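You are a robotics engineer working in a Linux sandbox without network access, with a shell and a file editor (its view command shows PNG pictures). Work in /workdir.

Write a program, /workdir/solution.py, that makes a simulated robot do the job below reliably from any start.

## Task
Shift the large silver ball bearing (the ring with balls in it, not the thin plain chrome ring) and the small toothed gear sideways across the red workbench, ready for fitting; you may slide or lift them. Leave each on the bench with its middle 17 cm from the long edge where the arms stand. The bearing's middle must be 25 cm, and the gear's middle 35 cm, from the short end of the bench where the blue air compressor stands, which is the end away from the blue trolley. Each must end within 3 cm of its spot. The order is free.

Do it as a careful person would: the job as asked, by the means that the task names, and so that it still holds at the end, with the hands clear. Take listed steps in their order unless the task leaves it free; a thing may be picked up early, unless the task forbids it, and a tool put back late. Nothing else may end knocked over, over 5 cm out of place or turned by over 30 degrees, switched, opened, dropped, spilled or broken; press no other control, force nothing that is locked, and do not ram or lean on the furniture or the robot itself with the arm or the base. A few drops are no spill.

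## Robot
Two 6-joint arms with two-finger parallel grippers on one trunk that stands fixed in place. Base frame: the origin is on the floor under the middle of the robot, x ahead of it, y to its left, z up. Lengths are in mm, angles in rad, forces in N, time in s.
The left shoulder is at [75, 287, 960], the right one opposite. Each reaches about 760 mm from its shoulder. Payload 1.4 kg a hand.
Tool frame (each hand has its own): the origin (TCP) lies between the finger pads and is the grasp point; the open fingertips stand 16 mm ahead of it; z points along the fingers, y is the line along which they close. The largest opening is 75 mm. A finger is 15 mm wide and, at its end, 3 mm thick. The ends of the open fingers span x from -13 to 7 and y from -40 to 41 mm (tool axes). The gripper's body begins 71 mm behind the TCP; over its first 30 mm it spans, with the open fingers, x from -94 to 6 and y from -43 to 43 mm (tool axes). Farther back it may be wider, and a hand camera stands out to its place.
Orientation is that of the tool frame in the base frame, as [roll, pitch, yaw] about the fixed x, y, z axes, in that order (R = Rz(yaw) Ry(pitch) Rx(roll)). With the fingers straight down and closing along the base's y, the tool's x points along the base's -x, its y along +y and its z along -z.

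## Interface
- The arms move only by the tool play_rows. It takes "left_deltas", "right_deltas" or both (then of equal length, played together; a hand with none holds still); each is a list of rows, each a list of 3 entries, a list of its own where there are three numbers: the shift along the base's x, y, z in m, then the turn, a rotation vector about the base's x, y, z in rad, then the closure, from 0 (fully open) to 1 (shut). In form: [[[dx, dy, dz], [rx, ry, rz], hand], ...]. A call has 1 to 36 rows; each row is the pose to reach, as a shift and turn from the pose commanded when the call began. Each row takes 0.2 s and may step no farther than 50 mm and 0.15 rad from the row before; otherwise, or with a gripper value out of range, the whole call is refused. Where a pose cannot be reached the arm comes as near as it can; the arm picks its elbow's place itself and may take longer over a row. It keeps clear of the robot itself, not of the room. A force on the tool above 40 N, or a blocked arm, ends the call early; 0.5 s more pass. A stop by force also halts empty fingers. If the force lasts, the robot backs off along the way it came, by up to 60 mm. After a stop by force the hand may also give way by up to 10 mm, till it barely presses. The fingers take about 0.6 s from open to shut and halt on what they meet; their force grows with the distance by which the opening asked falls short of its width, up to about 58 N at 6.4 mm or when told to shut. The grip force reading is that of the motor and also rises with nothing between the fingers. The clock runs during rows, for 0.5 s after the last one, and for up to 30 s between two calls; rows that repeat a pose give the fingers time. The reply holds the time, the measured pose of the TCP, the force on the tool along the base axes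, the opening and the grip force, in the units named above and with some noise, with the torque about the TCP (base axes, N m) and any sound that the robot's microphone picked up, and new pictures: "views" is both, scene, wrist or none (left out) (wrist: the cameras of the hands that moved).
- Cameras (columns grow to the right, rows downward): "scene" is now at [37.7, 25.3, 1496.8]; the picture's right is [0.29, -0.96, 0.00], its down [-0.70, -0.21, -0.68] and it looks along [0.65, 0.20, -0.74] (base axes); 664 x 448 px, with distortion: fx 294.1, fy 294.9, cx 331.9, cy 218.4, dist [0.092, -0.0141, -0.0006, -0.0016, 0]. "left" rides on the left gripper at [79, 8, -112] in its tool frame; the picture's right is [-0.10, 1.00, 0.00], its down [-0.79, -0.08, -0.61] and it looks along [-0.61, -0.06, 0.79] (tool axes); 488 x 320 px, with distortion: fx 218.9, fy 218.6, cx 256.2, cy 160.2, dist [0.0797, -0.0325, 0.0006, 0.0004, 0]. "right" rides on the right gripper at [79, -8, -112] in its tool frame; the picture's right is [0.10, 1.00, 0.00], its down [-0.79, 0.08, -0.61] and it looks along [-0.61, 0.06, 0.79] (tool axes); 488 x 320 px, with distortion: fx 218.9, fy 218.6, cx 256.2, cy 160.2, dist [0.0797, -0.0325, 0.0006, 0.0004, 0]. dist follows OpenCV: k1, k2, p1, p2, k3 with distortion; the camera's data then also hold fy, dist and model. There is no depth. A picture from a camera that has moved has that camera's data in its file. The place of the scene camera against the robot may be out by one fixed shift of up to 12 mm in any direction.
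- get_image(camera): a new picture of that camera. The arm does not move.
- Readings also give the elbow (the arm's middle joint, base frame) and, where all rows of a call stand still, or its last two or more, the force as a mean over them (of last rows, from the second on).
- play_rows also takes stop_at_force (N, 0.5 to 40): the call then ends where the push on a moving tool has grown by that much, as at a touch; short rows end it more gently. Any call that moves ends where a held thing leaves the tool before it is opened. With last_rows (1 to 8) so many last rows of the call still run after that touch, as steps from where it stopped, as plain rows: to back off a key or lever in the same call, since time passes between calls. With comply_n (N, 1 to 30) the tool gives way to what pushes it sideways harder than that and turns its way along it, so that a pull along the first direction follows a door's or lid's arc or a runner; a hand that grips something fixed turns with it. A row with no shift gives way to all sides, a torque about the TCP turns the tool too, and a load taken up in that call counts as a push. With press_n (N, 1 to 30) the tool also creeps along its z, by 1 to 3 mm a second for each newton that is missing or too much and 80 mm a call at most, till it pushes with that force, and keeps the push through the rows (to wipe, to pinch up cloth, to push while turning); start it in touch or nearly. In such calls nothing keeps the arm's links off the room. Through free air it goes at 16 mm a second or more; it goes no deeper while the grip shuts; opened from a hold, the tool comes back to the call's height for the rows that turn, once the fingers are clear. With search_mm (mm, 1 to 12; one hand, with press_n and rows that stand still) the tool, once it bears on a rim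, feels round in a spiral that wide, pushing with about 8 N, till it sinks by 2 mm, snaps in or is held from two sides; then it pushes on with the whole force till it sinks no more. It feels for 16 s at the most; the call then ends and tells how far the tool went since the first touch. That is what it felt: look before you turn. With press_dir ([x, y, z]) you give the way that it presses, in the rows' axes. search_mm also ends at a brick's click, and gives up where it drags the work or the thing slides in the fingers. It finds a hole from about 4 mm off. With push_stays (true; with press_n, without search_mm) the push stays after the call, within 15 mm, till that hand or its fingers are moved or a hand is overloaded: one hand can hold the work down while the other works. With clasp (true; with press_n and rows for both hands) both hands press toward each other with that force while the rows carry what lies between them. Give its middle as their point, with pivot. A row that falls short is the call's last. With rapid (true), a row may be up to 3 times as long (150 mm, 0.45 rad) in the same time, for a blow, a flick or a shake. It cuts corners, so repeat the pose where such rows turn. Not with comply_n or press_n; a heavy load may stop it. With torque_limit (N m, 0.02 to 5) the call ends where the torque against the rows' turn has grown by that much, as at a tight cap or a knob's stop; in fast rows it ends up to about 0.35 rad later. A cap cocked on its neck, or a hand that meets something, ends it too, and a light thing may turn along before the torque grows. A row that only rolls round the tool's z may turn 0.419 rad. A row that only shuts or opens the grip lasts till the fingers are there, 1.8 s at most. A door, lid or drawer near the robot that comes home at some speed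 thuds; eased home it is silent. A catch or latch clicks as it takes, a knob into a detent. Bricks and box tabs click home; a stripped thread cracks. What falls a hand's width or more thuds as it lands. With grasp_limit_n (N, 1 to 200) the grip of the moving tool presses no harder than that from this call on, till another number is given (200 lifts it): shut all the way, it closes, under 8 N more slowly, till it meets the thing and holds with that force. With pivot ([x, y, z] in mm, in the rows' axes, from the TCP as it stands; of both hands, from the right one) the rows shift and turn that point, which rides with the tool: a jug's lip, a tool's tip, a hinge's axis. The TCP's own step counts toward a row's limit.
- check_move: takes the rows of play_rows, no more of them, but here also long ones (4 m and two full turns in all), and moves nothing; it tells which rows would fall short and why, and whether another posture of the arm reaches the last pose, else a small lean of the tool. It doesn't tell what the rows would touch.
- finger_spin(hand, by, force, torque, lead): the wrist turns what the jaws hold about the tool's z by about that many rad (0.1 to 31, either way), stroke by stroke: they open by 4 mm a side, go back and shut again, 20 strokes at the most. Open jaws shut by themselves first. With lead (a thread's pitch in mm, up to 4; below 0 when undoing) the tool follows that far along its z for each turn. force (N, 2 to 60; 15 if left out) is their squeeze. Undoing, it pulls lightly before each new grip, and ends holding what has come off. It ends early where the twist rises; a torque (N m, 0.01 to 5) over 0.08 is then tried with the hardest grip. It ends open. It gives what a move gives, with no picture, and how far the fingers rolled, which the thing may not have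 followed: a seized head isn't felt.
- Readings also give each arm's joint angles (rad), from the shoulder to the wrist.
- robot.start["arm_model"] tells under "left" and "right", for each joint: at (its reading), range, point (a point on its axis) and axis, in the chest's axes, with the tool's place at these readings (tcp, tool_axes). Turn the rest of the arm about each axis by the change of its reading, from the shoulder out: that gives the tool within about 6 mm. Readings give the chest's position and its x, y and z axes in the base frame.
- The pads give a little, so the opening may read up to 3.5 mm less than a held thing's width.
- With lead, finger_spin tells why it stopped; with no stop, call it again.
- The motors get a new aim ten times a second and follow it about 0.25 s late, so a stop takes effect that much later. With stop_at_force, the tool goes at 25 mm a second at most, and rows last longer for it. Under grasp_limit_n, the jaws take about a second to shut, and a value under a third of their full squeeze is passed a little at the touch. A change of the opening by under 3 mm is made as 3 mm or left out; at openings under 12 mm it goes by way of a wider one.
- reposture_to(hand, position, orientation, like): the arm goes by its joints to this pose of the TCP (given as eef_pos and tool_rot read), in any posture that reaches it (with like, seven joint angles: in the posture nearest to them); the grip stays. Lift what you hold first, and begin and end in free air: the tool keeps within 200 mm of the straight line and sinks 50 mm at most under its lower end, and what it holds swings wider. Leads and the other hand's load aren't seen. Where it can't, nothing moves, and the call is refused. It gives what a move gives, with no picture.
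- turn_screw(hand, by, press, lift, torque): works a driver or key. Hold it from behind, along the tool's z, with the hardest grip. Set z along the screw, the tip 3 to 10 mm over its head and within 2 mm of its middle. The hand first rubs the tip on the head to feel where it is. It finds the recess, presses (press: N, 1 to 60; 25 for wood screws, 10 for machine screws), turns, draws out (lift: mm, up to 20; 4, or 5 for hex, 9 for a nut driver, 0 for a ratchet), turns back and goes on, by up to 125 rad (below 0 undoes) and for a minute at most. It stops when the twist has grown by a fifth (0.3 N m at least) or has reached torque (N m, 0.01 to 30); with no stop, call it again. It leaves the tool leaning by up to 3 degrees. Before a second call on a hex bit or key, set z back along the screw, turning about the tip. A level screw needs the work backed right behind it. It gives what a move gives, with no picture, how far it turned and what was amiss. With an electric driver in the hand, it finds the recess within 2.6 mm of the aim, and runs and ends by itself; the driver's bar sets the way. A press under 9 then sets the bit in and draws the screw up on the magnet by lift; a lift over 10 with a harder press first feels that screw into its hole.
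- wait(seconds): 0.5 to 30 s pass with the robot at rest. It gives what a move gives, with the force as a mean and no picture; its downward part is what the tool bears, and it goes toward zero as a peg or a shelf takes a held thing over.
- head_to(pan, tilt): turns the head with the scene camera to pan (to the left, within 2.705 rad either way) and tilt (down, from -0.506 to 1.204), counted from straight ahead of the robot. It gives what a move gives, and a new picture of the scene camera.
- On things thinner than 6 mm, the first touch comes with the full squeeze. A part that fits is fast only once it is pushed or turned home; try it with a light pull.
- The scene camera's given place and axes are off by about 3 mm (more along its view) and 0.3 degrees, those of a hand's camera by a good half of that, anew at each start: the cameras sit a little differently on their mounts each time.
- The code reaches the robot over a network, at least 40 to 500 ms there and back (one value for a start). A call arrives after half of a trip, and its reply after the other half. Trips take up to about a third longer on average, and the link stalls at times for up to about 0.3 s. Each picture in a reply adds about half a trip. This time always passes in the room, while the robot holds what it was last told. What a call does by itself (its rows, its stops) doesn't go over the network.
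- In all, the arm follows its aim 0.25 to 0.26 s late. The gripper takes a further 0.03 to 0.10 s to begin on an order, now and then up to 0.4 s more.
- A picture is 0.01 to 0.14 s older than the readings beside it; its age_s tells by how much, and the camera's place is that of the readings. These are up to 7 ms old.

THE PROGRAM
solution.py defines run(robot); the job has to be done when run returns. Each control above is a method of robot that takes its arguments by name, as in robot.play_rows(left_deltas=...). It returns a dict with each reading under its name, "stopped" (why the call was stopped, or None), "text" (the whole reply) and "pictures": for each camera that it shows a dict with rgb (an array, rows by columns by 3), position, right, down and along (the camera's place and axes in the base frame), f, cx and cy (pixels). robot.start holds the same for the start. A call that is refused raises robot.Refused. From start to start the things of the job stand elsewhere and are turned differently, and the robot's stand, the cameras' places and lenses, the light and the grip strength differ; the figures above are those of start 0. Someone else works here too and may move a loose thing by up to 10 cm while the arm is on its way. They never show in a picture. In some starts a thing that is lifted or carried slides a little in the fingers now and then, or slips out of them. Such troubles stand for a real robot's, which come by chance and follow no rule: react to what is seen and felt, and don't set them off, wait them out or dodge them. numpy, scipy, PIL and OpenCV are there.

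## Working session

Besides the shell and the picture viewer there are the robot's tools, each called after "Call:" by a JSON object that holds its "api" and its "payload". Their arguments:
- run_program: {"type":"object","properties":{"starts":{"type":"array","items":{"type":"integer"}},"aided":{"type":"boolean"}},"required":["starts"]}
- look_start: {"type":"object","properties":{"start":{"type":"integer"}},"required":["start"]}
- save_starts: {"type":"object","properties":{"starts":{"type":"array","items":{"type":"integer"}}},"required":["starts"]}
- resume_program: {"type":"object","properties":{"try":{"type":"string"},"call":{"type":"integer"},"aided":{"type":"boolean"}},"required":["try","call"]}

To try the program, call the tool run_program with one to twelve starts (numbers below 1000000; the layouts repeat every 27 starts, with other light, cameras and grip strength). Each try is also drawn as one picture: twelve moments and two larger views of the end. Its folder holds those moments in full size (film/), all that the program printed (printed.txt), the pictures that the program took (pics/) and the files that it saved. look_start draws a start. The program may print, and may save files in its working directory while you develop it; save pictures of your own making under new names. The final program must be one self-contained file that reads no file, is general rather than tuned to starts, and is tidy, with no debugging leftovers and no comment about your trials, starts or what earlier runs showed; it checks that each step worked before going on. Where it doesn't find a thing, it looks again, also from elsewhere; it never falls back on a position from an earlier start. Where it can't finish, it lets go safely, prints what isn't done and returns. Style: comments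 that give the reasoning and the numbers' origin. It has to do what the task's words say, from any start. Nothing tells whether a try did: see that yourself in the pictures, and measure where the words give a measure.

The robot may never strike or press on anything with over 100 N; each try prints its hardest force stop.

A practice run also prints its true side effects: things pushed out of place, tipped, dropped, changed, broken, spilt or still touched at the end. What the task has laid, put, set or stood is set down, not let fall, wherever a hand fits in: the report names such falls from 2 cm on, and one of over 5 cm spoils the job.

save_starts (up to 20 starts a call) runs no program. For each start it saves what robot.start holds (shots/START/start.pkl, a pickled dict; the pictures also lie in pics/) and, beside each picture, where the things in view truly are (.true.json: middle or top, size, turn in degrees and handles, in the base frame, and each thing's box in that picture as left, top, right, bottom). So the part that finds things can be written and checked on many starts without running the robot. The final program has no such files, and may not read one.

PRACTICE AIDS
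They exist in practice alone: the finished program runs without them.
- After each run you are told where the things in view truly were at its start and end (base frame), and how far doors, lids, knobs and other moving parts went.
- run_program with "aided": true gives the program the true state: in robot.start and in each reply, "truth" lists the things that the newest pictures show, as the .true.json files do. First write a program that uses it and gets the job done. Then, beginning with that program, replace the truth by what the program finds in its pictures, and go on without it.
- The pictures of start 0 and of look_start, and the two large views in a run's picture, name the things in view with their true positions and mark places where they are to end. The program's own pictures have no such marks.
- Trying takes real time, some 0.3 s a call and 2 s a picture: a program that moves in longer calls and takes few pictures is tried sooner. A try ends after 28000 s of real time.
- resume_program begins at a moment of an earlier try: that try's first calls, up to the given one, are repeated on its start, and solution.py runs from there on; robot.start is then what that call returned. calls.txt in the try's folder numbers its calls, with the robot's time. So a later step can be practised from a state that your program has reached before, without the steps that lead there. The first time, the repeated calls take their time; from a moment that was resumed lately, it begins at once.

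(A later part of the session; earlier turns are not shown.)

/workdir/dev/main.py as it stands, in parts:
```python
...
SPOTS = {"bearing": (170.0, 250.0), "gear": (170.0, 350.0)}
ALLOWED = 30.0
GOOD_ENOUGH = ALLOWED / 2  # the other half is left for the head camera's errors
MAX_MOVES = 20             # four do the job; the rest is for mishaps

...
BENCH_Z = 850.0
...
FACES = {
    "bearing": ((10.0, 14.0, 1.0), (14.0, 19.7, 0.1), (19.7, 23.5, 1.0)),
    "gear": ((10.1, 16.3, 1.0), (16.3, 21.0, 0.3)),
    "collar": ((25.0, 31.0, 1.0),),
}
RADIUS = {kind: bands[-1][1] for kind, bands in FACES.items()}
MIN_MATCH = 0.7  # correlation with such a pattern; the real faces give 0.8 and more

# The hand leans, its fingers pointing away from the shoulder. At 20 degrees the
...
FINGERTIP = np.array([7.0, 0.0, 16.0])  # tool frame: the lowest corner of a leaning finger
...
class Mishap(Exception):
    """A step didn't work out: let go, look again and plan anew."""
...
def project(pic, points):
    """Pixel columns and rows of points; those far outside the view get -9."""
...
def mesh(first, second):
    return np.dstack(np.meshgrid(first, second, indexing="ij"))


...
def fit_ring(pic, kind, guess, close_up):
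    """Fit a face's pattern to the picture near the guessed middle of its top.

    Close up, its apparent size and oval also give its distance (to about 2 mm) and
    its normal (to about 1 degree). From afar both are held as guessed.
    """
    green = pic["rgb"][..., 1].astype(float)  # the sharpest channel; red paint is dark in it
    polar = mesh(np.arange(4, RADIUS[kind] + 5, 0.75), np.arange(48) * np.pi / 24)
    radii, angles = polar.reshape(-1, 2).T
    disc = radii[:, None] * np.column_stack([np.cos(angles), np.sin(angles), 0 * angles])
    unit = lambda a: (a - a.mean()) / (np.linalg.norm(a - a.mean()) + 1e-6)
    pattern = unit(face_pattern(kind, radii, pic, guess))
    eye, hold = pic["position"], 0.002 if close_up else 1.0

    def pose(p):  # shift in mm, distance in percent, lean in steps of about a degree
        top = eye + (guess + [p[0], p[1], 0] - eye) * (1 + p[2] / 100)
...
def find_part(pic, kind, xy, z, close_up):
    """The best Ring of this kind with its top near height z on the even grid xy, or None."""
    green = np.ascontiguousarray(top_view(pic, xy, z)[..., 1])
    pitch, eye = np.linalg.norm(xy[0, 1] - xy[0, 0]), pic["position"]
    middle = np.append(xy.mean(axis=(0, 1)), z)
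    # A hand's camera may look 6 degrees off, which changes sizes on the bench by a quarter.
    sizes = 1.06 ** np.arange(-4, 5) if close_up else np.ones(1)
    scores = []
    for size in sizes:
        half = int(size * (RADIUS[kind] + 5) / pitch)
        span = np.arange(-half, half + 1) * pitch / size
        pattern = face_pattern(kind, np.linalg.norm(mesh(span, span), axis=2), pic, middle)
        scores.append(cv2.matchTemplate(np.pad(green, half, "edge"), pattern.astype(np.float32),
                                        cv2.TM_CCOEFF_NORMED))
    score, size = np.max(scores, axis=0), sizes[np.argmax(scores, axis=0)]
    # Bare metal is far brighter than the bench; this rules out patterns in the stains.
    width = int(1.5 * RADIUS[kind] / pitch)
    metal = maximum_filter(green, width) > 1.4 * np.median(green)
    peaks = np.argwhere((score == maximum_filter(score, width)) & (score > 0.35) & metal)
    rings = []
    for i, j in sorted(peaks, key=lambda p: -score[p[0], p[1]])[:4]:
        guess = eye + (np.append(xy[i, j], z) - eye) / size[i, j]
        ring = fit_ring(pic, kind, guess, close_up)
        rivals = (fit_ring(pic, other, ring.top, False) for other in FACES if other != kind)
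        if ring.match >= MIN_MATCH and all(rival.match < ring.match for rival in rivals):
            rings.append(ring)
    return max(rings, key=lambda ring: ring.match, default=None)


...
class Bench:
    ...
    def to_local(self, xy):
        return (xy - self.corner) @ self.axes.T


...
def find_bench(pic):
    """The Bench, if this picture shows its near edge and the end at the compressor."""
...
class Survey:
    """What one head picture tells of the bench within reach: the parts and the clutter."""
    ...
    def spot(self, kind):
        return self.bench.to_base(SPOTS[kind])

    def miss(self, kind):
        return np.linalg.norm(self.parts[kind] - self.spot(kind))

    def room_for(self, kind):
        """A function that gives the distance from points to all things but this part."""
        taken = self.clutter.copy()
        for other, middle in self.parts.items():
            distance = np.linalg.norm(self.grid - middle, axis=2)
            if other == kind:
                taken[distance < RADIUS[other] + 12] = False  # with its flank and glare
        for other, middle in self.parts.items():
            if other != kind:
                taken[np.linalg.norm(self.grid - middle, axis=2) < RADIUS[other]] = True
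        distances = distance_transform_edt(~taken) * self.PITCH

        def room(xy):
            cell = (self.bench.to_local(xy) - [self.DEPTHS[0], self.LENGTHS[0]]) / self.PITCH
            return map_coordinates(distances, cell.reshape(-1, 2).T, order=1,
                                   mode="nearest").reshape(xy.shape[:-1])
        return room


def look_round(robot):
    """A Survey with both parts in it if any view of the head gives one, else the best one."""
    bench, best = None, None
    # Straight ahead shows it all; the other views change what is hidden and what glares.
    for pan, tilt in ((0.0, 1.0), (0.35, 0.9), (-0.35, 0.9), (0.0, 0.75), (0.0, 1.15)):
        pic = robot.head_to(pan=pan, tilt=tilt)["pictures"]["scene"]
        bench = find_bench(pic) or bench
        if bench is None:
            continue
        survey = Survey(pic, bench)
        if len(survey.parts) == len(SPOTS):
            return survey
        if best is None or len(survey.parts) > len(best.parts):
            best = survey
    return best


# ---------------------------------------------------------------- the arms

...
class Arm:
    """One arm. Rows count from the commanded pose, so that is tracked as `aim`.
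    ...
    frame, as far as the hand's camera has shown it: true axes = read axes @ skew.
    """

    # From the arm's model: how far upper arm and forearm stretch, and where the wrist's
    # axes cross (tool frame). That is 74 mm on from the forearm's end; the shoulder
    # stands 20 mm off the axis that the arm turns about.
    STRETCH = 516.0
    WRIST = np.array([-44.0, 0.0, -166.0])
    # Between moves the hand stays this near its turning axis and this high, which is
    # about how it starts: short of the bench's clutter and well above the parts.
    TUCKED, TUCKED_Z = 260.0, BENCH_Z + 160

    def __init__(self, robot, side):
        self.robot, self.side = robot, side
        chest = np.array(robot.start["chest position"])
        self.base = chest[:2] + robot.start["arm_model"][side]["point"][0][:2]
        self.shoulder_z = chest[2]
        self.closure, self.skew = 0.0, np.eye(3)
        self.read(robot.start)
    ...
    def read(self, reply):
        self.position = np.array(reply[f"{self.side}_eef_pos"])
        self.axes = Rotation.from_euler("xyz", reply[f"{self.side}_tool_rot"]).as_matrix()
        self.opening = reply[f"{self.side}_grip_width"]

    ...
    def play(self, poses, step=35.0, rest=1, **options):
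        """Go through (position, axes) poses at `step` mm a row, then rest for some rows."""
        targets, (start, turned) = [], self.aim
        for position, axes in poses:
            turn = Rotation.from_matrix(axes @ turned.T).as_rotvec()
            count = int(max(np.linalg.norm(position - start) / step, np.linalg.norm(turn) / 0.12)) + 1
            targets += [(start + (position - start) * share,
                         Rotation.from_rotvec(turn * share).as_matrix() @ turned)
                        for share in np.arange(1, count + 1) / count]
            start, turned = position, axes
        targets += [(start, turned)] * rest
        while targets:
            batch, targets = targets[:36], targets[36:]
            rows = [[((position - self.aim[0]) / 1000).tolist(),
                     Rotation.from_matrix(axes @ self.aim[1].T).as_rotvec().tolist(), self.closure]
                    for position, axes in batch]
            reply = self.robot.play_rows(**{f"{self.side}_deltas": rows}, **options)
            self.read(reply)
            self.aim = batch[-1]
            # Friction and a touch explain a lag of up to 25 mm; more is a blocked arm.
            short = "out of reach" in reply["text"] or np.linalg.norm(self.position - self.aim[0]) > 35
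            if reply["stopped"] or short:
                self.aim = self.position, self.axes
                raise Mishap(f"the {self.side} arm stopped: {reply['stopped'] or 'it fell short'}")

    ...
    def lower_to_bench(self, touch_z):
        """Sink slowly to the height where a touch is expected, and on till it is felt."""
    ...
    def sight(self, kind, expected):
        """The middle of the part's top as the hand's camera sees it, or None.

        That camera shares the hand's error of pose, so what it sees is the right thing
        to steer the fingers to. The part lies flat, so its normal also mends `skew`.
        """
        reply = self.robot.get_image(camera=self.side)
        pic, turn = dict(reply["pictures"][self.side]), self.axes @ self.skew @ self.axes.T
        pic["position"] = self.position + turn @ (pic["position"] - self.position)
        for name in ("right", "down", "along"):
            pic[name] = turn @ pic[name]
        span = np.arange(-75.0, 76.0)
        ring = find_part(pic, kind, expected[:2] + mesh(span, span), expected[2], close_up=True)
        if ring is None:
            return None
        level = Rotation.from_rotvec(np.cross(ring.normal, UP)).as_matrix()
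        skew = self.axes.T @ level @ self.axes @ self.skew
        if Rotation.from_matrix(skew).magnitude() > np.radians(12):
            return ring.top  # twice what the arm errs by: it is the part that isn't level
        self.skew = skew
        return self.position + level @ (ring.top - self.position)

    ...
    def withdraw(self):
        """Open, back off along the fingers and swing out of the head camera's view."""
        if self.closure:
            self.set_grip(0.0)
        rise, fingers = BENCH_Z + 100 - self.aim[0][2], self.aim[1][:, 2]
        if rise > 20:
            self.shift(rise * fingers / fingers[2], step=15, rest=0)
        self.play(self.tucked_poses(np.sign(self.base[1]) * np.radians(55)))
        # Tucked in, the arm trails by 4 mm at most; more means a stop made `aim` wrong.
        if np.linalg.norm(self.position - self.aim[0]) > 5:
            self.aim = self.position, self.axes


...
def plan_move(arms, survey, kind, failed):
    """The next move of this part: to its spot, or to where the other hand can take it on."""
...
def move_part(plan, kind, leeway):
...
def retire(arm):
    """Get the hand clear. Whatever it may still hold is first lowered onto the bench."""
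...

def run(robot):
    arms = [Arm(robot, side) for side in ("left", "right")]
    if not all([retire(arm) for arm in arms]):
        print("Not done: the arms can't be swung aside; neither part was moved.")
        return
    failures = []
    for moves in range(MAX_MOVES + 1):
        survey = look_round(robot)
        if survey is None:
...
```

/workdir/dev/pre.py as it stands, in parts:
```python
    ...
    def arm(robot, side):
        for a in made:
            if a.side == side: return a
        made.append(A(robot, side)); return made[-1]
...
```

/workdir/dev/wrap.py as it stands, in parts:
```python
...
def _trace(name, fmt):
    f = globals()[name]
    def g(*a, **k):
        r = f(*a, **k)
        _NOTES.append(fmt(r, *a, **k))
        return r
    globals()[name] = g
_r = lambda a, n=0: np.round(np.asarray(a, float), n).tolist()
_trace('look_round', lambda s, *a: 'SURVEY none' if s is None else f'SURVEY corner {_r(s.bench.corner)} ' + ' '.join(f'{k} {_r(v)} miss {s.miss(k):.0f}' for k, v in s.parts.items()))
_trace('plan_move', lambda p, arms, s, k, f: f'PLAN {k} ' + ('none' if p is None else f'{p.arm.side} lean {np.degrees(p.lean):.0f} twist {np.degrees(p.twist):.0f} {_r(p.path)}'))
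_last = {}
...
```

```bash
cd /workdir && for d in runs/013_*; do echo $d; grep "SURVEY\|PLAN\|====\|NONE" $d/notes.txt | cut -c1-130; done
```

```text
runs/013_start2997
SURVEY corner [285.0, 488.0] bearing [453.0, -154.0] miss 147 gear [535.0, -267.0] miss 167
PLAN bearing none
PLAN gear right lean 30 twist 0 [[535.0, -267.0], [507.0, -227.0], [582.0, -106.0]]
SURVEY corner [285.0, 487.0] bearing [454.0, -154.0] miss 147 gear [584.0, -111.0] miss 4
PLAN bearing none
==== REAL
SURVEY corner [285.0, 487.0] bearing [454.0, -154.0] miss 392 gear [584.0, -111.0] miss 279
PLAN bearing right lean 20 twist 0 [[454.0, -154.0], [450.0, -76.0], [446.0, 1.0]]
SURVEY corner [285.0, 487.0] bearing [447.0, -3.0] miss 241 gear [584.0, -111.0] miss 279
PLAN bearing left lean 20 twist 0 [[447.0, -3.0], [451.0, 117.0], [456.0, 238.0]]
SURVEY corner [285.0, 487.0] bearing [448.0, 226.0] miss 14 gear [584.0, -111.0] miss 279
PLAN gear right lean 30 twist 0 [[584.0, -111.0], [487.0, -118.0], [446.0, 81.0]]
SURVEY corner [285.0, 487.0] bearing [448.0, 226.0] miss 14 gear [450.0, 79.0] miss 59
PLAN gear left lean 20 twist 0 [[450.0, 79.0], [453.0, 108.0], [456.0, 138.0]]
SURVEY corner [285.0, 487.0] bearing [448.0, 226.0] miss 14 gear [452.0, 133.0] miss 6
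runs/013_start2999
SURVEY corner [291.0, 487.0] bearing [422.0, -264.0] miss 54 gear [463.0, -353.0] miss 143
PLAN bearing right lean 20 twist 0 [[422.0, -264.0], [431.0, -238.0], [440.0, -213.0]]
SURVEY corner [291.0, 488.0] bearing [436.0, -217.0] miss 6 gear [463.0, -353.0] miss 143
PLAN gear right lean 20 twist 0 [[463.0, -353.0], [530.0, -233.0], [494.0, -213.0]]
SURVEY corner [291.0, 488.0] bearing [436.0, -217.0] miss 6 gear [492.0, -219.0] miss 7
==== REAL
SURVEY corner [292.0, 488.0] bearing [436.0, -217.0] miss 455 gear [492.0, -219.0] miss 358
PLAN bearing right lean 20 twist 0 [[436.0, -217.0], [410.0, -221.0], [451.0, -1.0]]
SURVEY corner [291.0, 488.0] bearing [450.0, -12.0] miss 249 gear [492.0, -219.0] miss 358
PLAN bearing left lean 20 twist 0 [[450.0, -12.0], [455.0, 113.0], [461.0, 237.0]]
SURVEY corner [291.0, 487.0] bearing [451.0, 220.0] miss 20 gear [492.0, -219.0] miss 358
PLAN bearing left lean 20 twist 0 [[451.0, 220.0], [456.0, 228.0], [461.0, 237.0]]
SURVEY corner [291.0, 488.0] bearing [456.0, 231.0] miss 8 gear [492.0, -219.0] miss 358
PLAN gear right lean 20 twist 0 [[492.0, -219.0], [470.0, -141.0], [450.0, -1.0]]
SURVEY corner [291.0, 488.0] bearing [456.0, 231.0] miss 8 gear [452.0, -8.0] miss 145
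PLAN gear left lean 20 twist 0 [[452.0, -8.0], [456.0, 65.0], [461.0, 137.0]]
SURVEY corner [291.0, 488.0] bearing [456.0, 231.0] miss 8 gear [455.0, 126.0] miss 13
runs/013_start3001
SURVEY corner [284.0, 505.0] bearing [439.0, -243.0] miss 150 gear [526.0, -215.0] miss 120
PLAN bearing right lean 20 twist 0 [[439.0, -243.0], [344.0, -195.0], [298.0, -195.0]]
SURVEY corner [284.0, 505.0] bearing [298.0, -204.0] miss 9 gear [526.0, -215.0] miss 120
PLAN gear right lean 25 twist 0 [[526.0, -215.0], [464.0, -295.0], [574.0, -325.0]]
SURVEY corner [284.0, 505.0] bearing [298.0, -204.0] miss 8 gear [575.0, -315.0] miss 10
==== REAL
SURVEY corner [284.0, 505.0] bearing [298.0, -204.0] miss 485 gear [575.0, -315.0] miss 486
PLAN bearing right lean 20 twist 0 [[298.0, -204.0], [364.0, -180.0], [404.0, -0.0]]
SURVEY corner [284.0, 505.0] bearing [406.0, -7.0] miss 266 gear [575.0, -316.0] miss 486
PLAN bearing left lean 20 twist 0 [[406.0, -7.0], [430.0, 124.0], [454.0, 255.0]]
SURVEY corner [284.0, 505.0] bearing [452.0, 250.0] miss 6 gear [575.0, -315.0] miss 486
PLAN gear right lean 25 twist 0 [[575.0, -315.0], [484.0, -300.0], [444.0, -0.0]]
SURVEY corner [284.0, 505.0] bearing [452.0, 250.0] miss 6 gear [454.0, -13.0] miss 168
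PLAN gear left lean 20 twist 0 [[454.0, -13.0], [454.0, 71.0], [454.0, 155.0]]
SURVEY corner [284.0, 505.0] bearing [452.0, 250.0] miss 5 gear [454.0, 149.0] miss 6
runs/013_start3002
SURVEY corner [297.0, 511.0] bearing [459.0, -210.0] miss 151 gear [484.0, -343.0] miss 102
PLAN bearing right lean 20 twist 0 [[459.0, -210.0], [355.0, -190.0], [309.0, -189.0]]
SURVEY corner [297.0, 511.0] bearing [310.0, -189.0] miss 2 gear [484.0, -343.0] miss 102
PLAN gear right lean 25 twist 0 [[484.0, -343.0], [534.0, -320.0], [584.0, -320.0]]
SURVEY corner [298.0, 511.0] bearing [310.0, -189.0] miss 2 gear [587.0, -324.0] miss 4
==== REAL
SURVEY corner [298.0, 511.0] bearing [310.0, -189.0] miss 475 gear [587.0, -324.0] miss 499
PLAN bearing left lean 30 twist 0 [[310.0, -189.0], [355.0, -180.0], [467.0, 260.0]]
SURVEY corner [298.0, 511.0] bearing [474.0, 263.0] miss 8 gear [587.0, -324.0] miss 499
PLAN gear right lean 25 twist 0 [[587.0, -324.0], [494.0, -302.0], [456.0, -2.0]]
SURVEY corner [298.0, 511.0] bearing [475.0, 263.0] miss 8 gear [459.0, -1.0] miss 162
PLAN gear left lean 20 twist 0 [[459.0, -1.0], [463.0, 79.0], [466.0, 160.0]]
SURVEY corner [298.0, 511.0] bearing [475.0, 263.0] miss 8 gear [468.0, 165.0] miss 5
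```

```bash
cd /workdir/dev && cat > v12.py <<'EOF'
import main as M, numpy as np, pickle, glob, cv2, sys
from multiprocessing import Pool
def one(d):
    rng=np.random.default_rng(int(d.split('start')[1]))
    st,log=pickle.load(open(d+'/rec.pkl','rb'))
    class R: start=st
    arms=[M.Arm(R,s) for s in ('left','right')]
    pics=[o['pictures']['scene'] for n,k,o in log if n=='head_to']
    pic,last=pics[0],pics[-1]
    B=M.find_bench(pic); s0=M.Survey(pic,B); res=[]
    H,W=pic['rgb'].shape[:2]
    for k in M.SPOTS:
        room=s0.room_for(k)
        for t in range(8):
            a=rng.uniform(0,6.283); new=s0.parts[k]+rng.uniform(50,100)*np.array([np.cos(a),np.sin(a)])
            if room(new)<M.RADIUS[k]+4 or B.to_local(new)[0]<20: continue
            sq=np.array([[-30,-30],[30,-30],[30,30],[-30,30.]])
            P=lambda c,q,z=861:np.column_stack(M.project(pic,np.column_stack([c+q,np.full(len(q),z)]))).astype(np.float32)
            Hm=cv2.getPerspectiveTransform(P(s0.parts[k],sq,864),P(new,sq,864))
            circ=lambda r:r*np.column_stack([np.cos(np.arange(24)*np.pi/12),np.sin(np.arange(24)*np.pi/12)])
            def mask(c,r):
                m=np.zeros((H,W),np.uint8); cv2.fillConvexPoly(m,cv2.convexHull(np.vstack([P(c,circ(r),864),P(c,circ(r),850)])).round().astype(np.int32),1); return m>0
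            rgb=pic['rgb'].copy(); m=mask(s0.parts[k],32); rgb[m]=last['rgb'][m]
            m=mask(new,M.RADIUS[k]+2); rgb[m]=cv2.warpPerspective(pic['rgb'],Hm,(W,H))[m]
            s=M.Survey(dict(pic,rgb=rgb),B)
            if k not in s.parts: r='unseen'
            elif np.linalg.norm(s.parts[k]-new)>5: r='wrong'
            else:
                p=M.plan_move(arms,s,k,[]); r='ok' if p else 'noplan'
            res.append((r,d.split('/')[-1],k,B.to_local(new).round().tolist(),round(float(room(new))),round(np.linalg.norm(new-arms[1].base))))
    return res
if __name__=='__main__':
    with Pool(4) as p: R=sum(p.map(one,sorted(glob.glob('/workdir/runs/00[789]_*'))),[])
    print(len(R)); [print(r) for r in R if r[0]!='ok']
EOF
nproc; time OMP_NUM_THREADS=1 python v12.py
```

```text
2
339
real	2m39.267s
user	5m10.286s
sys	0m4.664s
```

```bash
cd /workdir/dev && cat > v13.py <<'EOF'
import main as M, numpy as np, pickle, glob
from multiprocessing import Pool
def one(d):
    st,log=pickle.load(open(d+'/rec.pkl','rb')); out=[]
    pics=[(k,o['pictures']['scene']) for n,k,o in log if n=='head_to']
    for i,(k,pic) in enumerate(pics):
        B=M.find_bench(pic)
        if B is None or k['pan']!=0 or k['tilt']!=1.0: print('odd',d,i,k); continue
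        got={}; fp=M.find_part
        def f(pic,kind,*a,**kw):
            r=fp(pic,kind,*a,**kw); got[kind]=r; return r
        M.find_part=f; s=M.Survey(pic,B); M.find_part=fp
        row=[]
        for kind in M.SPOTS:
            r=got[kind]; rival=max(M.fit_ring(pic,o,r.top,False).match for o in M.FACES if o!=kind)
            row+=[r.match,r.match-rival,float(s.room_for(kind)(s.spot(kind))) if i==0 else 999]
        out.append(row)
    return out
if __name__=='__main__':
    with Pool(2) as p: R=np.array(sum(p.map(one,sorted(glob.glob('/workdir/runs/00[789]_*')+glob.glob('/workdir/runs/01[0-3]_*'))),[]))
    print(len(R)); print(np.percentile(R,[0,1,5,50],axis=0).round(2))
EOF
time OMP_NUM_THREADS=1 python v13.py
```

```text
242
[[7.3000e-01 2.3000e-01 1.1336e+02 9.3000e-01 2.8000e-01 1.2820e+02]
 [7.5000e-01 2.5000e-01 1.1669e+02 9.4000e-01 2.8000e-01 1.2937e+02]
 [7.9000e-01 2.6000e-01 1.2550e+02 9.5000e-01 3.1000e-01 1.3288e+02]
 [8.8000e-01 3.9000e-01 9.9900e+02 9.6000e-01 3.5000e-01 9.9900e+02]]
real	1m34.837s
user	2m52.509s
sys	0m3.280s
```

```bash
cd /workdir/dev && cat > v14.py <<'EOF'
import main as M, numpy as np, pickle, glob, cv2
from multiprocessing import Pool
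M.MIN_MATCH=0.3
def one(d):
    st,log=pickle.load(open(d+'/rec.pkl','rb')); out=[]
    pics=[o['pictures']['scene'] for n,k,o in log if n=='head_to']
    for i,pic in enumerate(pics):
        B=M.find_bench(pic); s=M.Survey(pic,B)
        row={'n':d.split('/')[-1],'i':i}
        for kind in M.SPOTS:
            xy=s.parts[kind]; r=M.fit_ring(pic,kind,np.append(xy,864),False)
            u,v=M.project(pic,r.top); u,v=int(u),int(v)
            row[kind]=(r.match,B.to_local(xy).round().tolist(),pic['rgb'][v-15:v+15,u-15:u+15].copy())
            if i in (0,len(pics)-1):
                rgb=pic['rgb'].copy(); m=np.zeros(rgb.shape[:2],np.uint8); cv2.circle(m,(u,v),13,1,-1)
                rgb=cv2.inpaint(rgb,m,3,cv2.INPAINT_TELEA)
                f=M.find_part(dict(pic,rgb=rgb),kind,s.grid,864,False)
                row['f'+kind]=(0,None) if f is None else (f.match,B.to_local(f.top[:2]).round().tolist())
        out.append(row)
    return out
if __name__=='__main__':
    with Pool(2) as p: R=sum(p.map(one,sorted(glob.glob('/workdir/runs/00[789]_*')+glob.glob('/workdir/runs/01[0-3]_*'))),[])
    R.sort(key=lambda r:r['bearing'][0])
    for r in R[:10]: print(r['n'],r['i'],round(r['bearing'][0],2),r['bearing'][1])
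    cv2.imwrite('/workdir/m.png',np.vstack([np.hstack([cv2.resize(r['bearing'][2],None,fx=4,fy=4,interpolation=cv2.INTER_CUBIC) for r in q]) for q in (R[:10],R[-10:])])[...,::-1])
    for k in M.SPOTS:
        F=sorted([(round(r['f'+k][0],2),r['f'+k][1],r['n']) for r in R if 'f'+k in r and r['f'+k][0]],reverse=True); print(k,len(F),F[:8])
EOF
time OMP_NUM_THREADS=1 python v14.py
```

```text
009_start297025 3 0.73 [174.0, 237.0]
009_start297025 4 0.73 [174.0, 237.0]
009_start297025 2 0.74 [174.0, 237.0]
012_start297025 4 0.77 [172.0, 251.0]
012_start297025 3 0.77 [172.0, 251.0]
010_start1000 7 0.77 [160.0, 259.0]
010_start1000 6 0.77 [160.0, 259.0]
010_start1000 5 0.77 [160.0, 259.0]
007_start16 2 0.78 [173.0, 248.0]
007_start16 3 0.78 [173.0, 248.0]
bearing 24 [(np.float64(0.64), [305.0, 237.0], '009_start270022'), (np.float64(0.62), [306.0, 237.0], '009_start270022'), (np.float64(0.61), [304.0, 236.0], '013_start2999'), (np.float64(0.59), [304.0, 236.0], '013_start2999'), (np.float64(0.58), [307.0, 238.0], '009_start81010'), (np.float64(0.56), [311.0, 240.0], '009_start297025'), (np.float64(0.55), [307.0, 238.0], '009_start81010'), (np.float64(0.54), [308.0, 239.0], '013_start2997')]
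gear 86 [(np.float64(0.78), [263.0, 1063.0], '008_start34'), (np.float64(0.78), [262.0, 1063.0], '008_start34'), (np.float64(0.78), [261.0, 1056.0], '010_start1000'), (np.float64(0.78), [260.0, 1055.0], '008_start42'), (np.float64(0.78), [260.0, 1055.0], '008_start42'), (np.float64(0.77), [261.0, 1055.0], '010_start1000'), (np.float64(0.77), [261.0, 1054.0], '008_start35'), (np.float64(0.77), [259.0, 1060.0], '011_start2004')]
real	2m3.367s
user	3m37.727s
sys	0m4.831s
```

View /workdir/m.png

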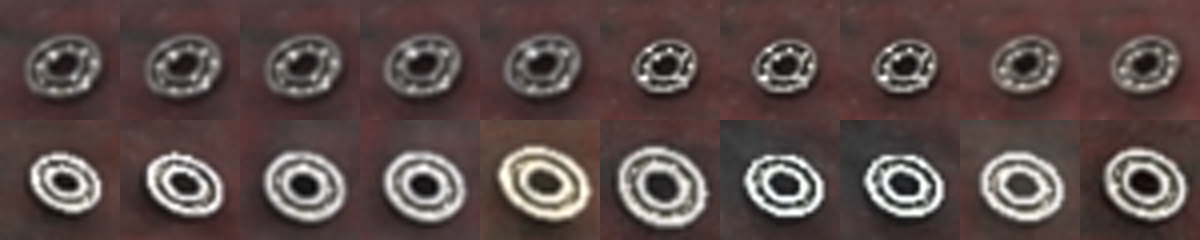

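```bash
cd /workdir/dev && cat > v15.py <<'EOF'
# cache: every candidate in every first/last head picture, and every hand sighting
import main as M, numpy as np, pickle, glob
from multiprocessing import Pool
def one(d):
    st,log=pickle.load(open(d+'/rec.pkl','rb')); out=[]
    pics=[o['pictures']['scene'] for n,k,o in log if n=='head_to']
    for pic in (pics[0],pics[1],pics[-1]):
        B=M.find_bench(pic); fr=M.fit_ring; C=[]
        def f(p,kind,g,cu):
            r=fr(p,kind,g,cu); C.append(r); return r
        M.fit_ring=f; s=M.Survey(pic,B); M.fit_ring=fr
        c=[(r.kind,r.top,np.linalg.norm(r.top[:2]-s.parts[r.kind])<8) for r in C[::1] if r.kind!='collar' and r.match>0.4]
        out.append((pic,c))
    return out
if __name__=='__main__':
    with Pool(2) as p: R=sum(p.map(one,sorted(glob.glob('/workdir/runs/00[789]_*')+glob.glob('/workdir/runs/01[0-3]_*'))),[])
    pickle.dump(R,open('/tmp/cands.pkl','wb')); print(len(R),sum(len(c) for p,c in R))
EOF
OMP_NUM_THREADS=1 python v15.py
cat > v16.py <<'EOF'
import main as M, numpy as np, pickle
R=pickle.load(open('/tmp/cands.pkl','rb'))
def ev(name,tf,faces=None):
    old=dict(M.FACES); M.FACES.update(faces or {})
    S={(k,t):[] for k in M.SPOTS for t in (0,1)}
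    for pic,c in R:
        p=dict(pic,rgb=tf(pic['rgb'].astype(float)))
        for k,top,t in c:
            if faces and k!='bearing': continue
            S[k,int(t)].append(M.fit_ring(p,k,top,False).match)
    M.FACES.update(old)
    print(name,*[f"{k}: true {np.percentile(S[k,1],[0,3,50]).round(2)} false {np.sort(S[k,0])[-3:].round(2)}" for k in M.SPOTS if S[k,1]])
ev('lin',lambda a:a)
ev('sqrt',np.sqrt)
ev('log',lambda a:np.log(a+5))
for lv in (0.3,0.5):
    ev(f'log ball{lv}',lambda a:np.log(a+5),{'bearing':((10,14,1),(14,19.7,lv),(19.7,23.5,1))})
ev('log hole',lambda a:np.log(a+5),{'bearing':((-9,10,-.3),(10,14,1),(14,19.7,.3),(19.7,23.5,1))})
EOF
time OMP_NUM_THREADS=1 python v16.py
```

```text
129 1011
lin bearing: true [0.73 0.79 0.89] false [0.67 0.67 0.67] gear: true [0.93 0.94 0.96] false [0.78 0.78 0.78]
sqrt bearing: true [0.77 0.81 0.89] false [0.7  0.71 0.71] gear: true [0.91 0.92 0.94] false [0.78 0.79 0.79]
log bearing: true [0.78 0.81 0.86] false [0.73 0.74 0.74] gear: true [0.84 0.86 0.9 ] false [0.78 0.78 0.79]
log ball0.3 bearing: true [0.8  0.81 0.88] false [0.79 0.79 0.79]
log ball0.5 bearing: true [0.75 0.78 0.86] false [0.82 0.82 0.82]
log hole bearing: true [0.79 0.83 0.89] false [0.79 0.8  0.8 ]
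real	0m39.719s
user	0m39.041s
sys	0m0.462s
```

```bash
cd /workdir/dev && cat > v16.py <<'EOF'
import main as M, numpy as np, pickle
R=pickle.load(open('/tmp/cands.pkl','rb'))
def ev(name,tf,faces=None):
    old=dict(M.FACES); M.FACES.update(faces or {})
    S={(k,t):[] for k in M.SPOTS for t in (0,1)}; gap={k:[] for k in M.SPOTS}
    for pic,c in R:
        p=dict(pic,rgb=tf(pic['rgb'].astype(float)))
        for k,top,t in c:
            r=M.fit_ring(p,k,top,False)
            if not t and r.match<0.5: continue
            rv=max(M.fit_ring(p,o,r.top,False).match for o in M.FACES if o!=k)
            if t: gap[k].append(r.match-rv)
            if t or rv<r.match: S[k,int(t)].append(r.match)
    M.FACES.update(old)
    print(name,*[f"{k}: true {np.percentile(S[k,1],[0,3,50]).round(2)} gap {min(gap[k]):.2f} false {np.sort(S[k,0])[-3:].round(2)}" for k in M.SPOTS if S[k,1]])
ev('lin',lambda a:a)
ev('sqrt',np.sqrt)
ev('log',lambda a:np.log(a+5))
ev('sqrt ball.25',np.sqrt,{'bearing':((10,14,1),(14,19.7,.25),(19.7,23.5,1))})
ev('sqrt hole',np.sqrt,{'bearing':((-9,10,-.2),(10,14,1),(14,19.7,.1),(19.7,23.5,1))})
EOF
time OMP_NUM_THREADS=1 python v16.py
```

```text
lin bearing: true [0.73 0.79 0.89] gap 0.25 false [0.61 0.62 0.64] gear: true [0.93 0.94 0.96] gap 0.29 false [0.78 0.78 0.78]
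sqrt bearing: true [0.77 0.81 0.89] gap 0.25 false [0.61 0.62 0.64] gear: true [0.91 0.92 0.94] gap 0.23 false [0.78 0.79 0.79]
log bearing: true [0.78 0.81 0.86] gap 0.25 false [0.61 0.62 0.64] gear: true [0.84 0.86 0.9 ] gap 0.15 false [0.78 0.78 0.79]
sqrt ball.25 bearing: true [0.8  0.82 0.89] gap 0.28 false [0.64 0.64 0.66] gear: true [0.91 0.92 0.94] gap 0.18 false [0.78 0.79 0.79]
sqrt hole bearing: true [0.81 0.85 0.9 ] gap 0.29 false [0.69 0.69 0.72] gear: true [0.91 0.92 0.94] gap 0.22 false [0.78 0.79 0.79]
real	4m48.969s
user	4m48.012s
sys	0m0.419s
```

```bash
cd /workdir/dev && cp main.py main_v3.py && python - <<'EOF'
s=open('main.py').read()
def rep(a,b):
    global s
    assert s.count(a)==1,a
    s=s.replace(a,b)
rep('(14.0, 19.7, 0.1)','(14.0, 19.7, 0.2)')
rep('''MIN_MATCH = 0.7  # correlation with such a pattern; the real faces give 0.8 and more
''','''# The least correlation with such a pattern. From the head it lies midway between the
# real face (bearing 0.8, gear 0.9) and other round things on the bench (0.65, 0.8).
# A hand looks only where the head saw the part, and from a flatter angle.
MIN_MATCH = {"bearing": 0.72, "gear": 0.85}
MIN_MATCH_CLOSE_UP = 0.68
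''')
rep('''    green = pic["rgb"][..., 1].astype(float)  # the sharpest channel; red paint is dark in it
''','''    # Green is the sharpest channel, and red paint is dark in it. The root tames glints.
    green = np.sqrt(pic["rgb"][..., 1].astype(float))
''')
rep('''    rings = []
    for i, j in sorted(peaks''','''    rings, least = [], MIN_MATCH_CLOSE_UP if close_up else MIN_MATCH[kind]
    for i, j in sorted(peaks''')
rep('if ring.match >= MIN_MATCH and all','if ring.match >= least and all')
rep('''        taken = self.clutter.copy()
        for other, middle in self.parts.items():
            distance = np.linalg.norm(self.grid - middle, axis=2)
            if other == kind:
                taken[distance < RADIUS[other] + 12] = False  # with its flank and glare
        for other, middle in self.parts.items():
            if other != kind:
                taken[np.linalg.norm(self.grid - middle, axis=2) < RADIUS[other]] = True
''','''        disc = lambda part, margin: (np.linalg.norm(self.grid - self.parts[part], axis=2)
                                     < RADIUS[part] + margin)
        taken = self.clutter & ~disc(kind, 12)  # the part shows with its flank and glare
        for other in self.parts.keys() - {kind}:
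            taken |= disc(other, 0)
''')
a=s.index('def look_round('); b=s.index('# ---------------------------------------------------------------- the arms')
s=s[:a]+'''def look_round(robot):
    """Yield a Survey from one view of the head after another."""
    bench = None
    # Straight ahead shows it all; the other views change what is hidden and what glares.
    for pan, tilt in ((0.0, 1.0), (0.35, 0.9), (-0.35, 0.9), (0.0, 0.75), (0.0, 1.15)):
        pic = robot.head_to(pan=pan, tilt=tilt)["pictures"]["scene"]
        bench = find_bench(pic) or bench
        if bench:
            yield Survey(pic, bench)


'''+s[b:]
rep('''            reply = self.robot.play_rows(**{f"{self.side}_deltas": rows}, **options)
''','''            try:
                reply = self.robot.play_rows(**{f"{self.side}_deltas": rows}, **options)
            except self.robot.Refused as refusal:
                raise Mishap(f"the {self.side} arm refused: {refusal}") from refusal
''')
a=s.index('def run(robot):')
s=s[:a]+'''# ---------------------------------------------------------------- the job

def choose_move(robot, arms, failures):
    """Look until a view shows what to do next, or that the job is done.

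    Returns how far each part that was seen lies from its spot, and the next move as
    the arguments of move_part, or None.
    """
    misses = {}
    for survey in look_round(robot):
        misses.update({kind: survey.miss(kind) for kind in survey.parts})
        for kind, xy in survey.parts.items():
            failed = [old for old in failures if np.linalg.norm(old.path[0] - xy) < 10]
            plan = misses[kind] > GOOD_ENOUGH and plan_move(arms, survey, kind, failed)
            if plan:
                # Head and hand agree on a place within 30 mm. Farther off, the part has been
                # moved and the plan is stale, unless the head has seen it stay put meanwhile.
                return misses, (plan, kind, 50.0 if failed else 30.0)
        if all(misses.get(kind, np.inf) <= GOOD_ENOUGH for kind in SPOTS):
            break
    return misses, None


def run(robot):
    arms = [Arm(robot, side) for side in ("left", "right")]
    if not all([retire(arm) for arm in arms]):
        print("Not done: the arms can't be swung aside; neither part was moved.")
        return
    failures = []
    for moves in range(MAX_MOVES + 1):
        misses, move = choose_move(robot, arms, failures)
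        if move is None or moves == MAX_MOVES:
            break
        plan, kind, leeway = move
        try:
            move_part(plan, kind, leeway)
        except Mishap as mishap:
            print(f"Looking again: {mishap}")
            failures.append(plan)
        if not retire(plan.arm):
            print(f"Not done: the {plan.arm.side} arm is stuck, and the parts are unchecked.")
            return
    for kind in SPOTS:
        if kind not in misses:
            print(f"Not done: the {kind}, or the bench's corner to measure from, can't be found.")
        else:
            state = "Done" if misses[kind] <= ALLOWED else "Not done"
            print(f"{state}: the {kind} lies {misses[kind]:.0f} mm from its spot.")
'''
rep('# four do the job; the rest is for mishaps','# two for each part do the job; the rest is for mishaps')
open('main.py','w').write(s)
w=open('wrap.py').read()
a=w.index("_trace('look_round'"); b=w.index("_trace('plan_move'")
w=w[:a]+"""_trace('Survey', lambda s, *a: f'SURVEY corner {_r(s.bench.corner)} ' + ' '.join(f'{k} {_r(v)} miss {s.miss(k):.0f}' for k, v in s.parts.items()))
"""+w[b:]
open('wrap.py','w').write(w)
EOF
cat > v17.py <<'EOF'
import main as M, main_v3 as O, numpy as np, pickle, glob, re
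from multiprocessing import Pool
def one(d):
    st,log=pickle.load(open(d+'/rec.pkl','rb')); out=[]
    L=open(d+'/notes.txt').read().split('\n'); S=[]; kind=None; top=None
    for l in L:
        if l.startswith('PLAN'): kind=l.split()[1]; top=None
        if l.startswith('  sight'):
            if 'NONE' not in l: top=np.array(eval(re.search(r'top (\[.*?\])',l).group(1)))
            S.append((kind,top))
    pics=[list(o['pictures'].values())[0] for n,k,o in log if n=='get_image']
    span=np.arange(-75.,76)
    for (kind,top),pic in zip(S,pics):
        if top is None: continue
        r=[m.find_part(pic,kind,top[:2]+M.mesh(span,span),top[2],True) for m in (O,M)]
        out.append([kind=='gear']+[x.match if x else 0 for x in r]+([*(r[1].top-r[0].top),np.degrees(np.linalg.norm(r[1].normal-r[0].normal))] if all(r) else [np.nan]*4))
    return out
if __name__=='__main__':
    with Pool(2) as p: R=np.array(sum(p.map(one,sorted(glob.glob('/workdir/runs/009_*')+glob.glob('/workdir/runs/01[12]_*'))),[]))
    np.set_printoptions(suppress=True)
    for g in (0,1):
        Q=R[R[:,0]==g,1:]; print(len(Q),'misses old/new',(Q[:,:2]==0).sum(0)); print(np.nanpercentile(Q,[0,2,10,50,98,100],axis=0).round(2))
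EOF
time OMP_NUM_THREADS=1 python v17.py
```

```text
113 misses old/new [5 4]
[[ 0.    0.   -0.84 -0.32 -0.02  0.01]
 [ 0.    0.   -0.76 -0.15  0.    0.02]
 [ 0.78  0.78 -0.4  -0.08  0.05  0.04]
 [ 0.91  0.9  -0.17  0.1   0.19  0.09]
 [ 0.96  0.95 -0.01  0.7   0.54  0.24]
 [ 0.96  0.95  0.07  1.07  0.93  0.25]]
102 misses old/new [0 0]
[[ 0.86  0.81 -1.89 -0.4  -0.57  0.01]
 [ 0.88  0.82 -1.38 -0.14 -0.19  0.04]
 [ 0.91  0.89 -0.92 -0.09  0.02  0.1 ]
 [ 0.93  0.91 -0.39  0.03  0.35  0.3 ]
 [ 0.96  0.93  0.16  0.7   1.14  0.87]
 [ 0.97  0.93  0.58  1.02  1.6   1.36]]
real	0m26.962s
user	0m48.326s
sys	0m0.607s
```

```bash
cd /workdir/dev && sed -n '1,66p' main.py; echo ...; sed -n '/^# -* planning/,/^def finger_room/p' main.py; echo ...; sed -n '/^def retire/,/^# -* the job/p' main.py; awk 'length>100{print FILENAME": "FNR": "length}' main.py; python -m pyflakes main.py 2>&1 | head; wc -l main.py; grep -n -i "trial\|start 0\|starts\b\|debug\|truth" main.py
```

```text
"""Shift the ball bearing and the gear to their spots on the red workbench.

The job is a loop of looking and acting. With both arms swung aside, the head
camera measures the bench's corner and the two parts. One hand then makes one
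move: it closes in on a part under its own camera, carries it low over the bench
and sets it down. The parts lie before the right arm and their spots before the
left one, so a part is mostly set down midway for the other hand. A part that
someone has moved, that slipped or that landed wide is simply found at the next
look and taken from there.

Lengths are in mm, angles in rad, places in the base frame unless noted.
"""
from collections import namedtuple

import cv2
import numpy as np
from scipy.ndimage import (distance_transform_edt, gaussian_filter1d, map_coordinates,
                           maximum_filter)
from scipy.optimize import least_squares
from scipy.spatial.transform import Rotation
from scipy.special import erf

# The task: (from the long edge at the arms, from the compressor's end). The
# bearing comes first, since its spot lies beyond the gear's.
SPOTS = {"bearing": (170.0, 250.0), "gear": (170.0, 350.0)}
ALLOWED = 30.0
GOOD_ENOUGH = ALLOWED / 2  # the other half is left for the head camera's errors
MAX_MOVES = 20             # two for each part do the job; the rest is for mishaps

# The furniture and the parts, as measured. The bench's height only scales the
# head camera's view: each hand sees and feels the height for itself.
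BENCH_Z = 850.0
PART_HEIGHT = 14.0
# Bright bands of each top face: (inner radius, outer radius, brightness). The
# bearing shows two races with the balls between, the gear a hub and its teeth.
# The plain chrome collar is listed only so that it isn't taken for either.
FACES = {
    "bearing": ((10.0, 14.0, 1.0), (14.0, 19.7, 0.2), (19.7, 23.5, 1.0)),
    "gear": ((10.1, 16.3, 1.0), (16.3, 21.0, 0.3)),
    "collar": ((25.0, 31.0, 1.0),),
}
RADIUS = {kind: bands[-1][1] for kind, bands in FACES.items()}
# The least correlation with such a pattern. From the head it lies midway between the
# real face (bearing 0.8, gear 0.9) and other round things on the bench (0.65, 0.8).
# A hand looks only where the head saw the part, and from a flatter angle.
MIN_MATCH = {"bearing": 0.72, "gear": 0.85}
MIN_MATCH_CLOSE_UP = 0.68

# The hand leans, its fingers pointing away from the shoulder. At 20 degrees the
# wedge-shaped fingertips stand upright and the gripper's body keeps back from the
# bottles behind the spots. More lean gives more reach; at 40 degrees the camera
# under the hand is still some 30 mm above the bench.
LEANS = np.radians([20.0, 25.0, 30.0, 35.0, 40.0])
FINGERTIP = np.array([7.0, 0.0, 16.0])  # tool frame: the lowest corner of a leaning finger
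GRIP_POINT = np.array([0.0, 0.0, 7.0])  # tool frame: where the pads meet a part lying flat
GRIP_FORCE = 30.0                       # N: steel parts of some 100 g, on small pads
LAST_LOOK = 24.0                        # fingertips over the bench: they still clear a part
CARRY_HEIGHT = 14.0                     # clear of the bench, yet a slip is no real fall
# In free air, joint friction leaves the tool up to 8 mm above a falling command.
# A greater lag means that it rests on the bench, with about 5 N.
TOUCH_LAG = 10.0

UP = np.array([0.0, 0.0, 1.0])
Ring = namedtuple("Ring", "kind match top normal")
Plan = namedtuple("Plan", "cost arm lean twist path")

...
# ---------------------------------------------------------------- planning

# Costs count in mm of free path; they only have to rank the choices sensibly.
RELAY_COST = 200.0  # for gripping and setting down once more
MIN_SPARE = 15.0    # nearer to full stretch the soft arm sways by a part's height
TWISTS = np.radians([0, 15, -15, 30, -30, 45, -45, 60, -60])  # hand against arm, seen from above


def best_path(survey, room, start, goal, reachable):
    """(cost, points) of the best low path with at most one bend that the arm can follow."""
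    bench = survey.bench
    first, last = sorted(bench.to_local(np.array([start, goal]))[:, 1])
    bends = bench.to_base(mesh(np.arange(60.0, 241.0, 20), np.arange(first - 40, last + 41, 20)))
    bends = np.array([(start + goal) / 2] + [b for b in bends.reshape(-1, 2) if reachable(b)])
    share = np.linspace(0, 1, 25)[:, None]
    points = np.concatenate([start + share * (bends[:, None] - start),
                             bends[:, None] + share * (goal - bends[:, None])], axis=1)
    depth = bench.to_local(points)[..., 0]
    # A held part and its fingers need 32 mm, and 28 more for errors. Keep 80 mm in from
    # the edge, so that a slip stays on the bench, and no deeper than just past the
    # spots: tall things stand behind them, and a clear jug hardly shows in a picture.
    trouble = (np.maximum(0, 60 - room(points)) ** 2 / 20 + np.maximum(0, 80 - depth) ** 2 / 400
               + np.maximum(0, depth - 190) ** 2 / 800)
    steps = np.linalg.norm(np.diff(points, axis=1), axis=2)
    cost = (steps * (1 + trouble[:, 1:])).sum(axis=1)
    return cost.min(), [start, bends[cost.argmin()], goal]


def finger_room(arm, room, xy, twist):
...
def retire(arm):
    """Get the hand clear. Whatever it may still hold is first lowered onto the bench."""
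    for _ in range(3):
        try:
            if arm.closure and 30 < arm.opening < 55 and arm.position[2] < BENCH_Z + 60:
                arm.lower_to_bench(BENCH_Z + 18)
        except Mishap as mishap:
            print(mishap)
        try:
            arm.withdraw()
            return True
        except Mishap as mishap:
            print(mishap)
    return False


# ---------------------------------------------------------------- the job
main.py: 365: 102
main.py: 383: 103
python3.13: No module named pyflakes
670 main.py
322:    # about how it starts: short of the bench's clutter and well above the parts.
```

```bash
cd /workdir/dev && python - <<'EOF'
s=open('main.py').read()
def rep(a,b):
    global s
    assert s.count(a)==1,a
    s=s.replace(a,b)
rep('''            count = int(max(np.linalg.norm(position - start) / step, np.linalg.norm(turn) / 0.12)) + 1
''','''            # A row may turn by 0.15 rad and a call may have 36 rows.
            count = 1 + int(max(np.linalg.norm(position - start) / step,
                                np.linalg.norm(turn) / 0.12))
''')
rep('''            # Friction and a touch explain a lag of up to 25 mm; more is a blocked arm.
            short = "out of reach" in reply["text"] or np.linalg.norm(self.position - self.aim[0]) > 35
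            if reply["stopped"] or short:
''','''            # Friction and a touch on top of a part add up to a lag of under 35 mm.
            lag = np.linalg.norm(self.position - self.aim[0])
            if reply["stopped"] or "out of reach" in reply["text"] or lag > 35:
''')
rep('''    # Between moves the hand stays this near its turning axis and this high, which is
    # about how it starts: short of the bench's clutter and well above the parts.
''','''    # Between moves the hand stays this near its turning axis and this high: short of
    # the bench's clutter and well above the parts.
''')
rep('''        try:
            if arm.closure and 30 < arm.opening < 55 and arm.position[2] < BENCH_Z + 60:
                arm.lower_to_bench(BENCH_Z + 18)
''','''        try:
            # Shut jaws that stand about a part's width apart are taken to hold one.
            if arm.closure and 30 < arm.opening < 55:
                arm.lower_to_bench(BENCH_Z + np.linalg.norm(FINGERTIP))
''')
rep('''        rise, fingers = BENCH_Z + 100 - self.aim[0][2], self.aim[1][:, 2]
''','''        # As high as the first look at a part; higher up the arm has less reach.
        rise, fingers = BENCH_Z + 100 - self.aim[0][2], self.aim[1][:, 2]
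''')
rep('''    """The middle of the part's top as the hand's camera sees it, or None.
'''.replace('    """','        """'),'''        """The middle of the part's top as the hand's camera sees it, or None.
''')
open('main.py','w').write(s)
EOF
awk 'length>100{print FILENAME": "FNR": "length}' main.py; sed -n '/^def check_held/,/^def retire/p' main.py | head -5; cp main.py ../solution.py; python -c "import ast;ast.parse(open('/workdir/solution.py').read())"; python -c "
import numpy as np
print([(n,n%27) for n in (410011,523470,77123,690045,8812,345678,912345,150001,260260,731113,48151,999001)])"
```

```text
def check_held(arm, kind):
    # The pads give by up to 3.5 mm, and may sit between the gear's teeth.
    if not -8 < arm.opening - 2 * RADIUS[kind] < 3:
        raise Mishap(f"the {kind} isn't in the fingers")

[(410011, 16), (523470, 21), (77123, 11), (690045, 6), (8812, 10), (345678, 24), (912345, 15), (150001, 16), (260260, 7), (731113, 7), (48151, 10), (999001, 1)]
```

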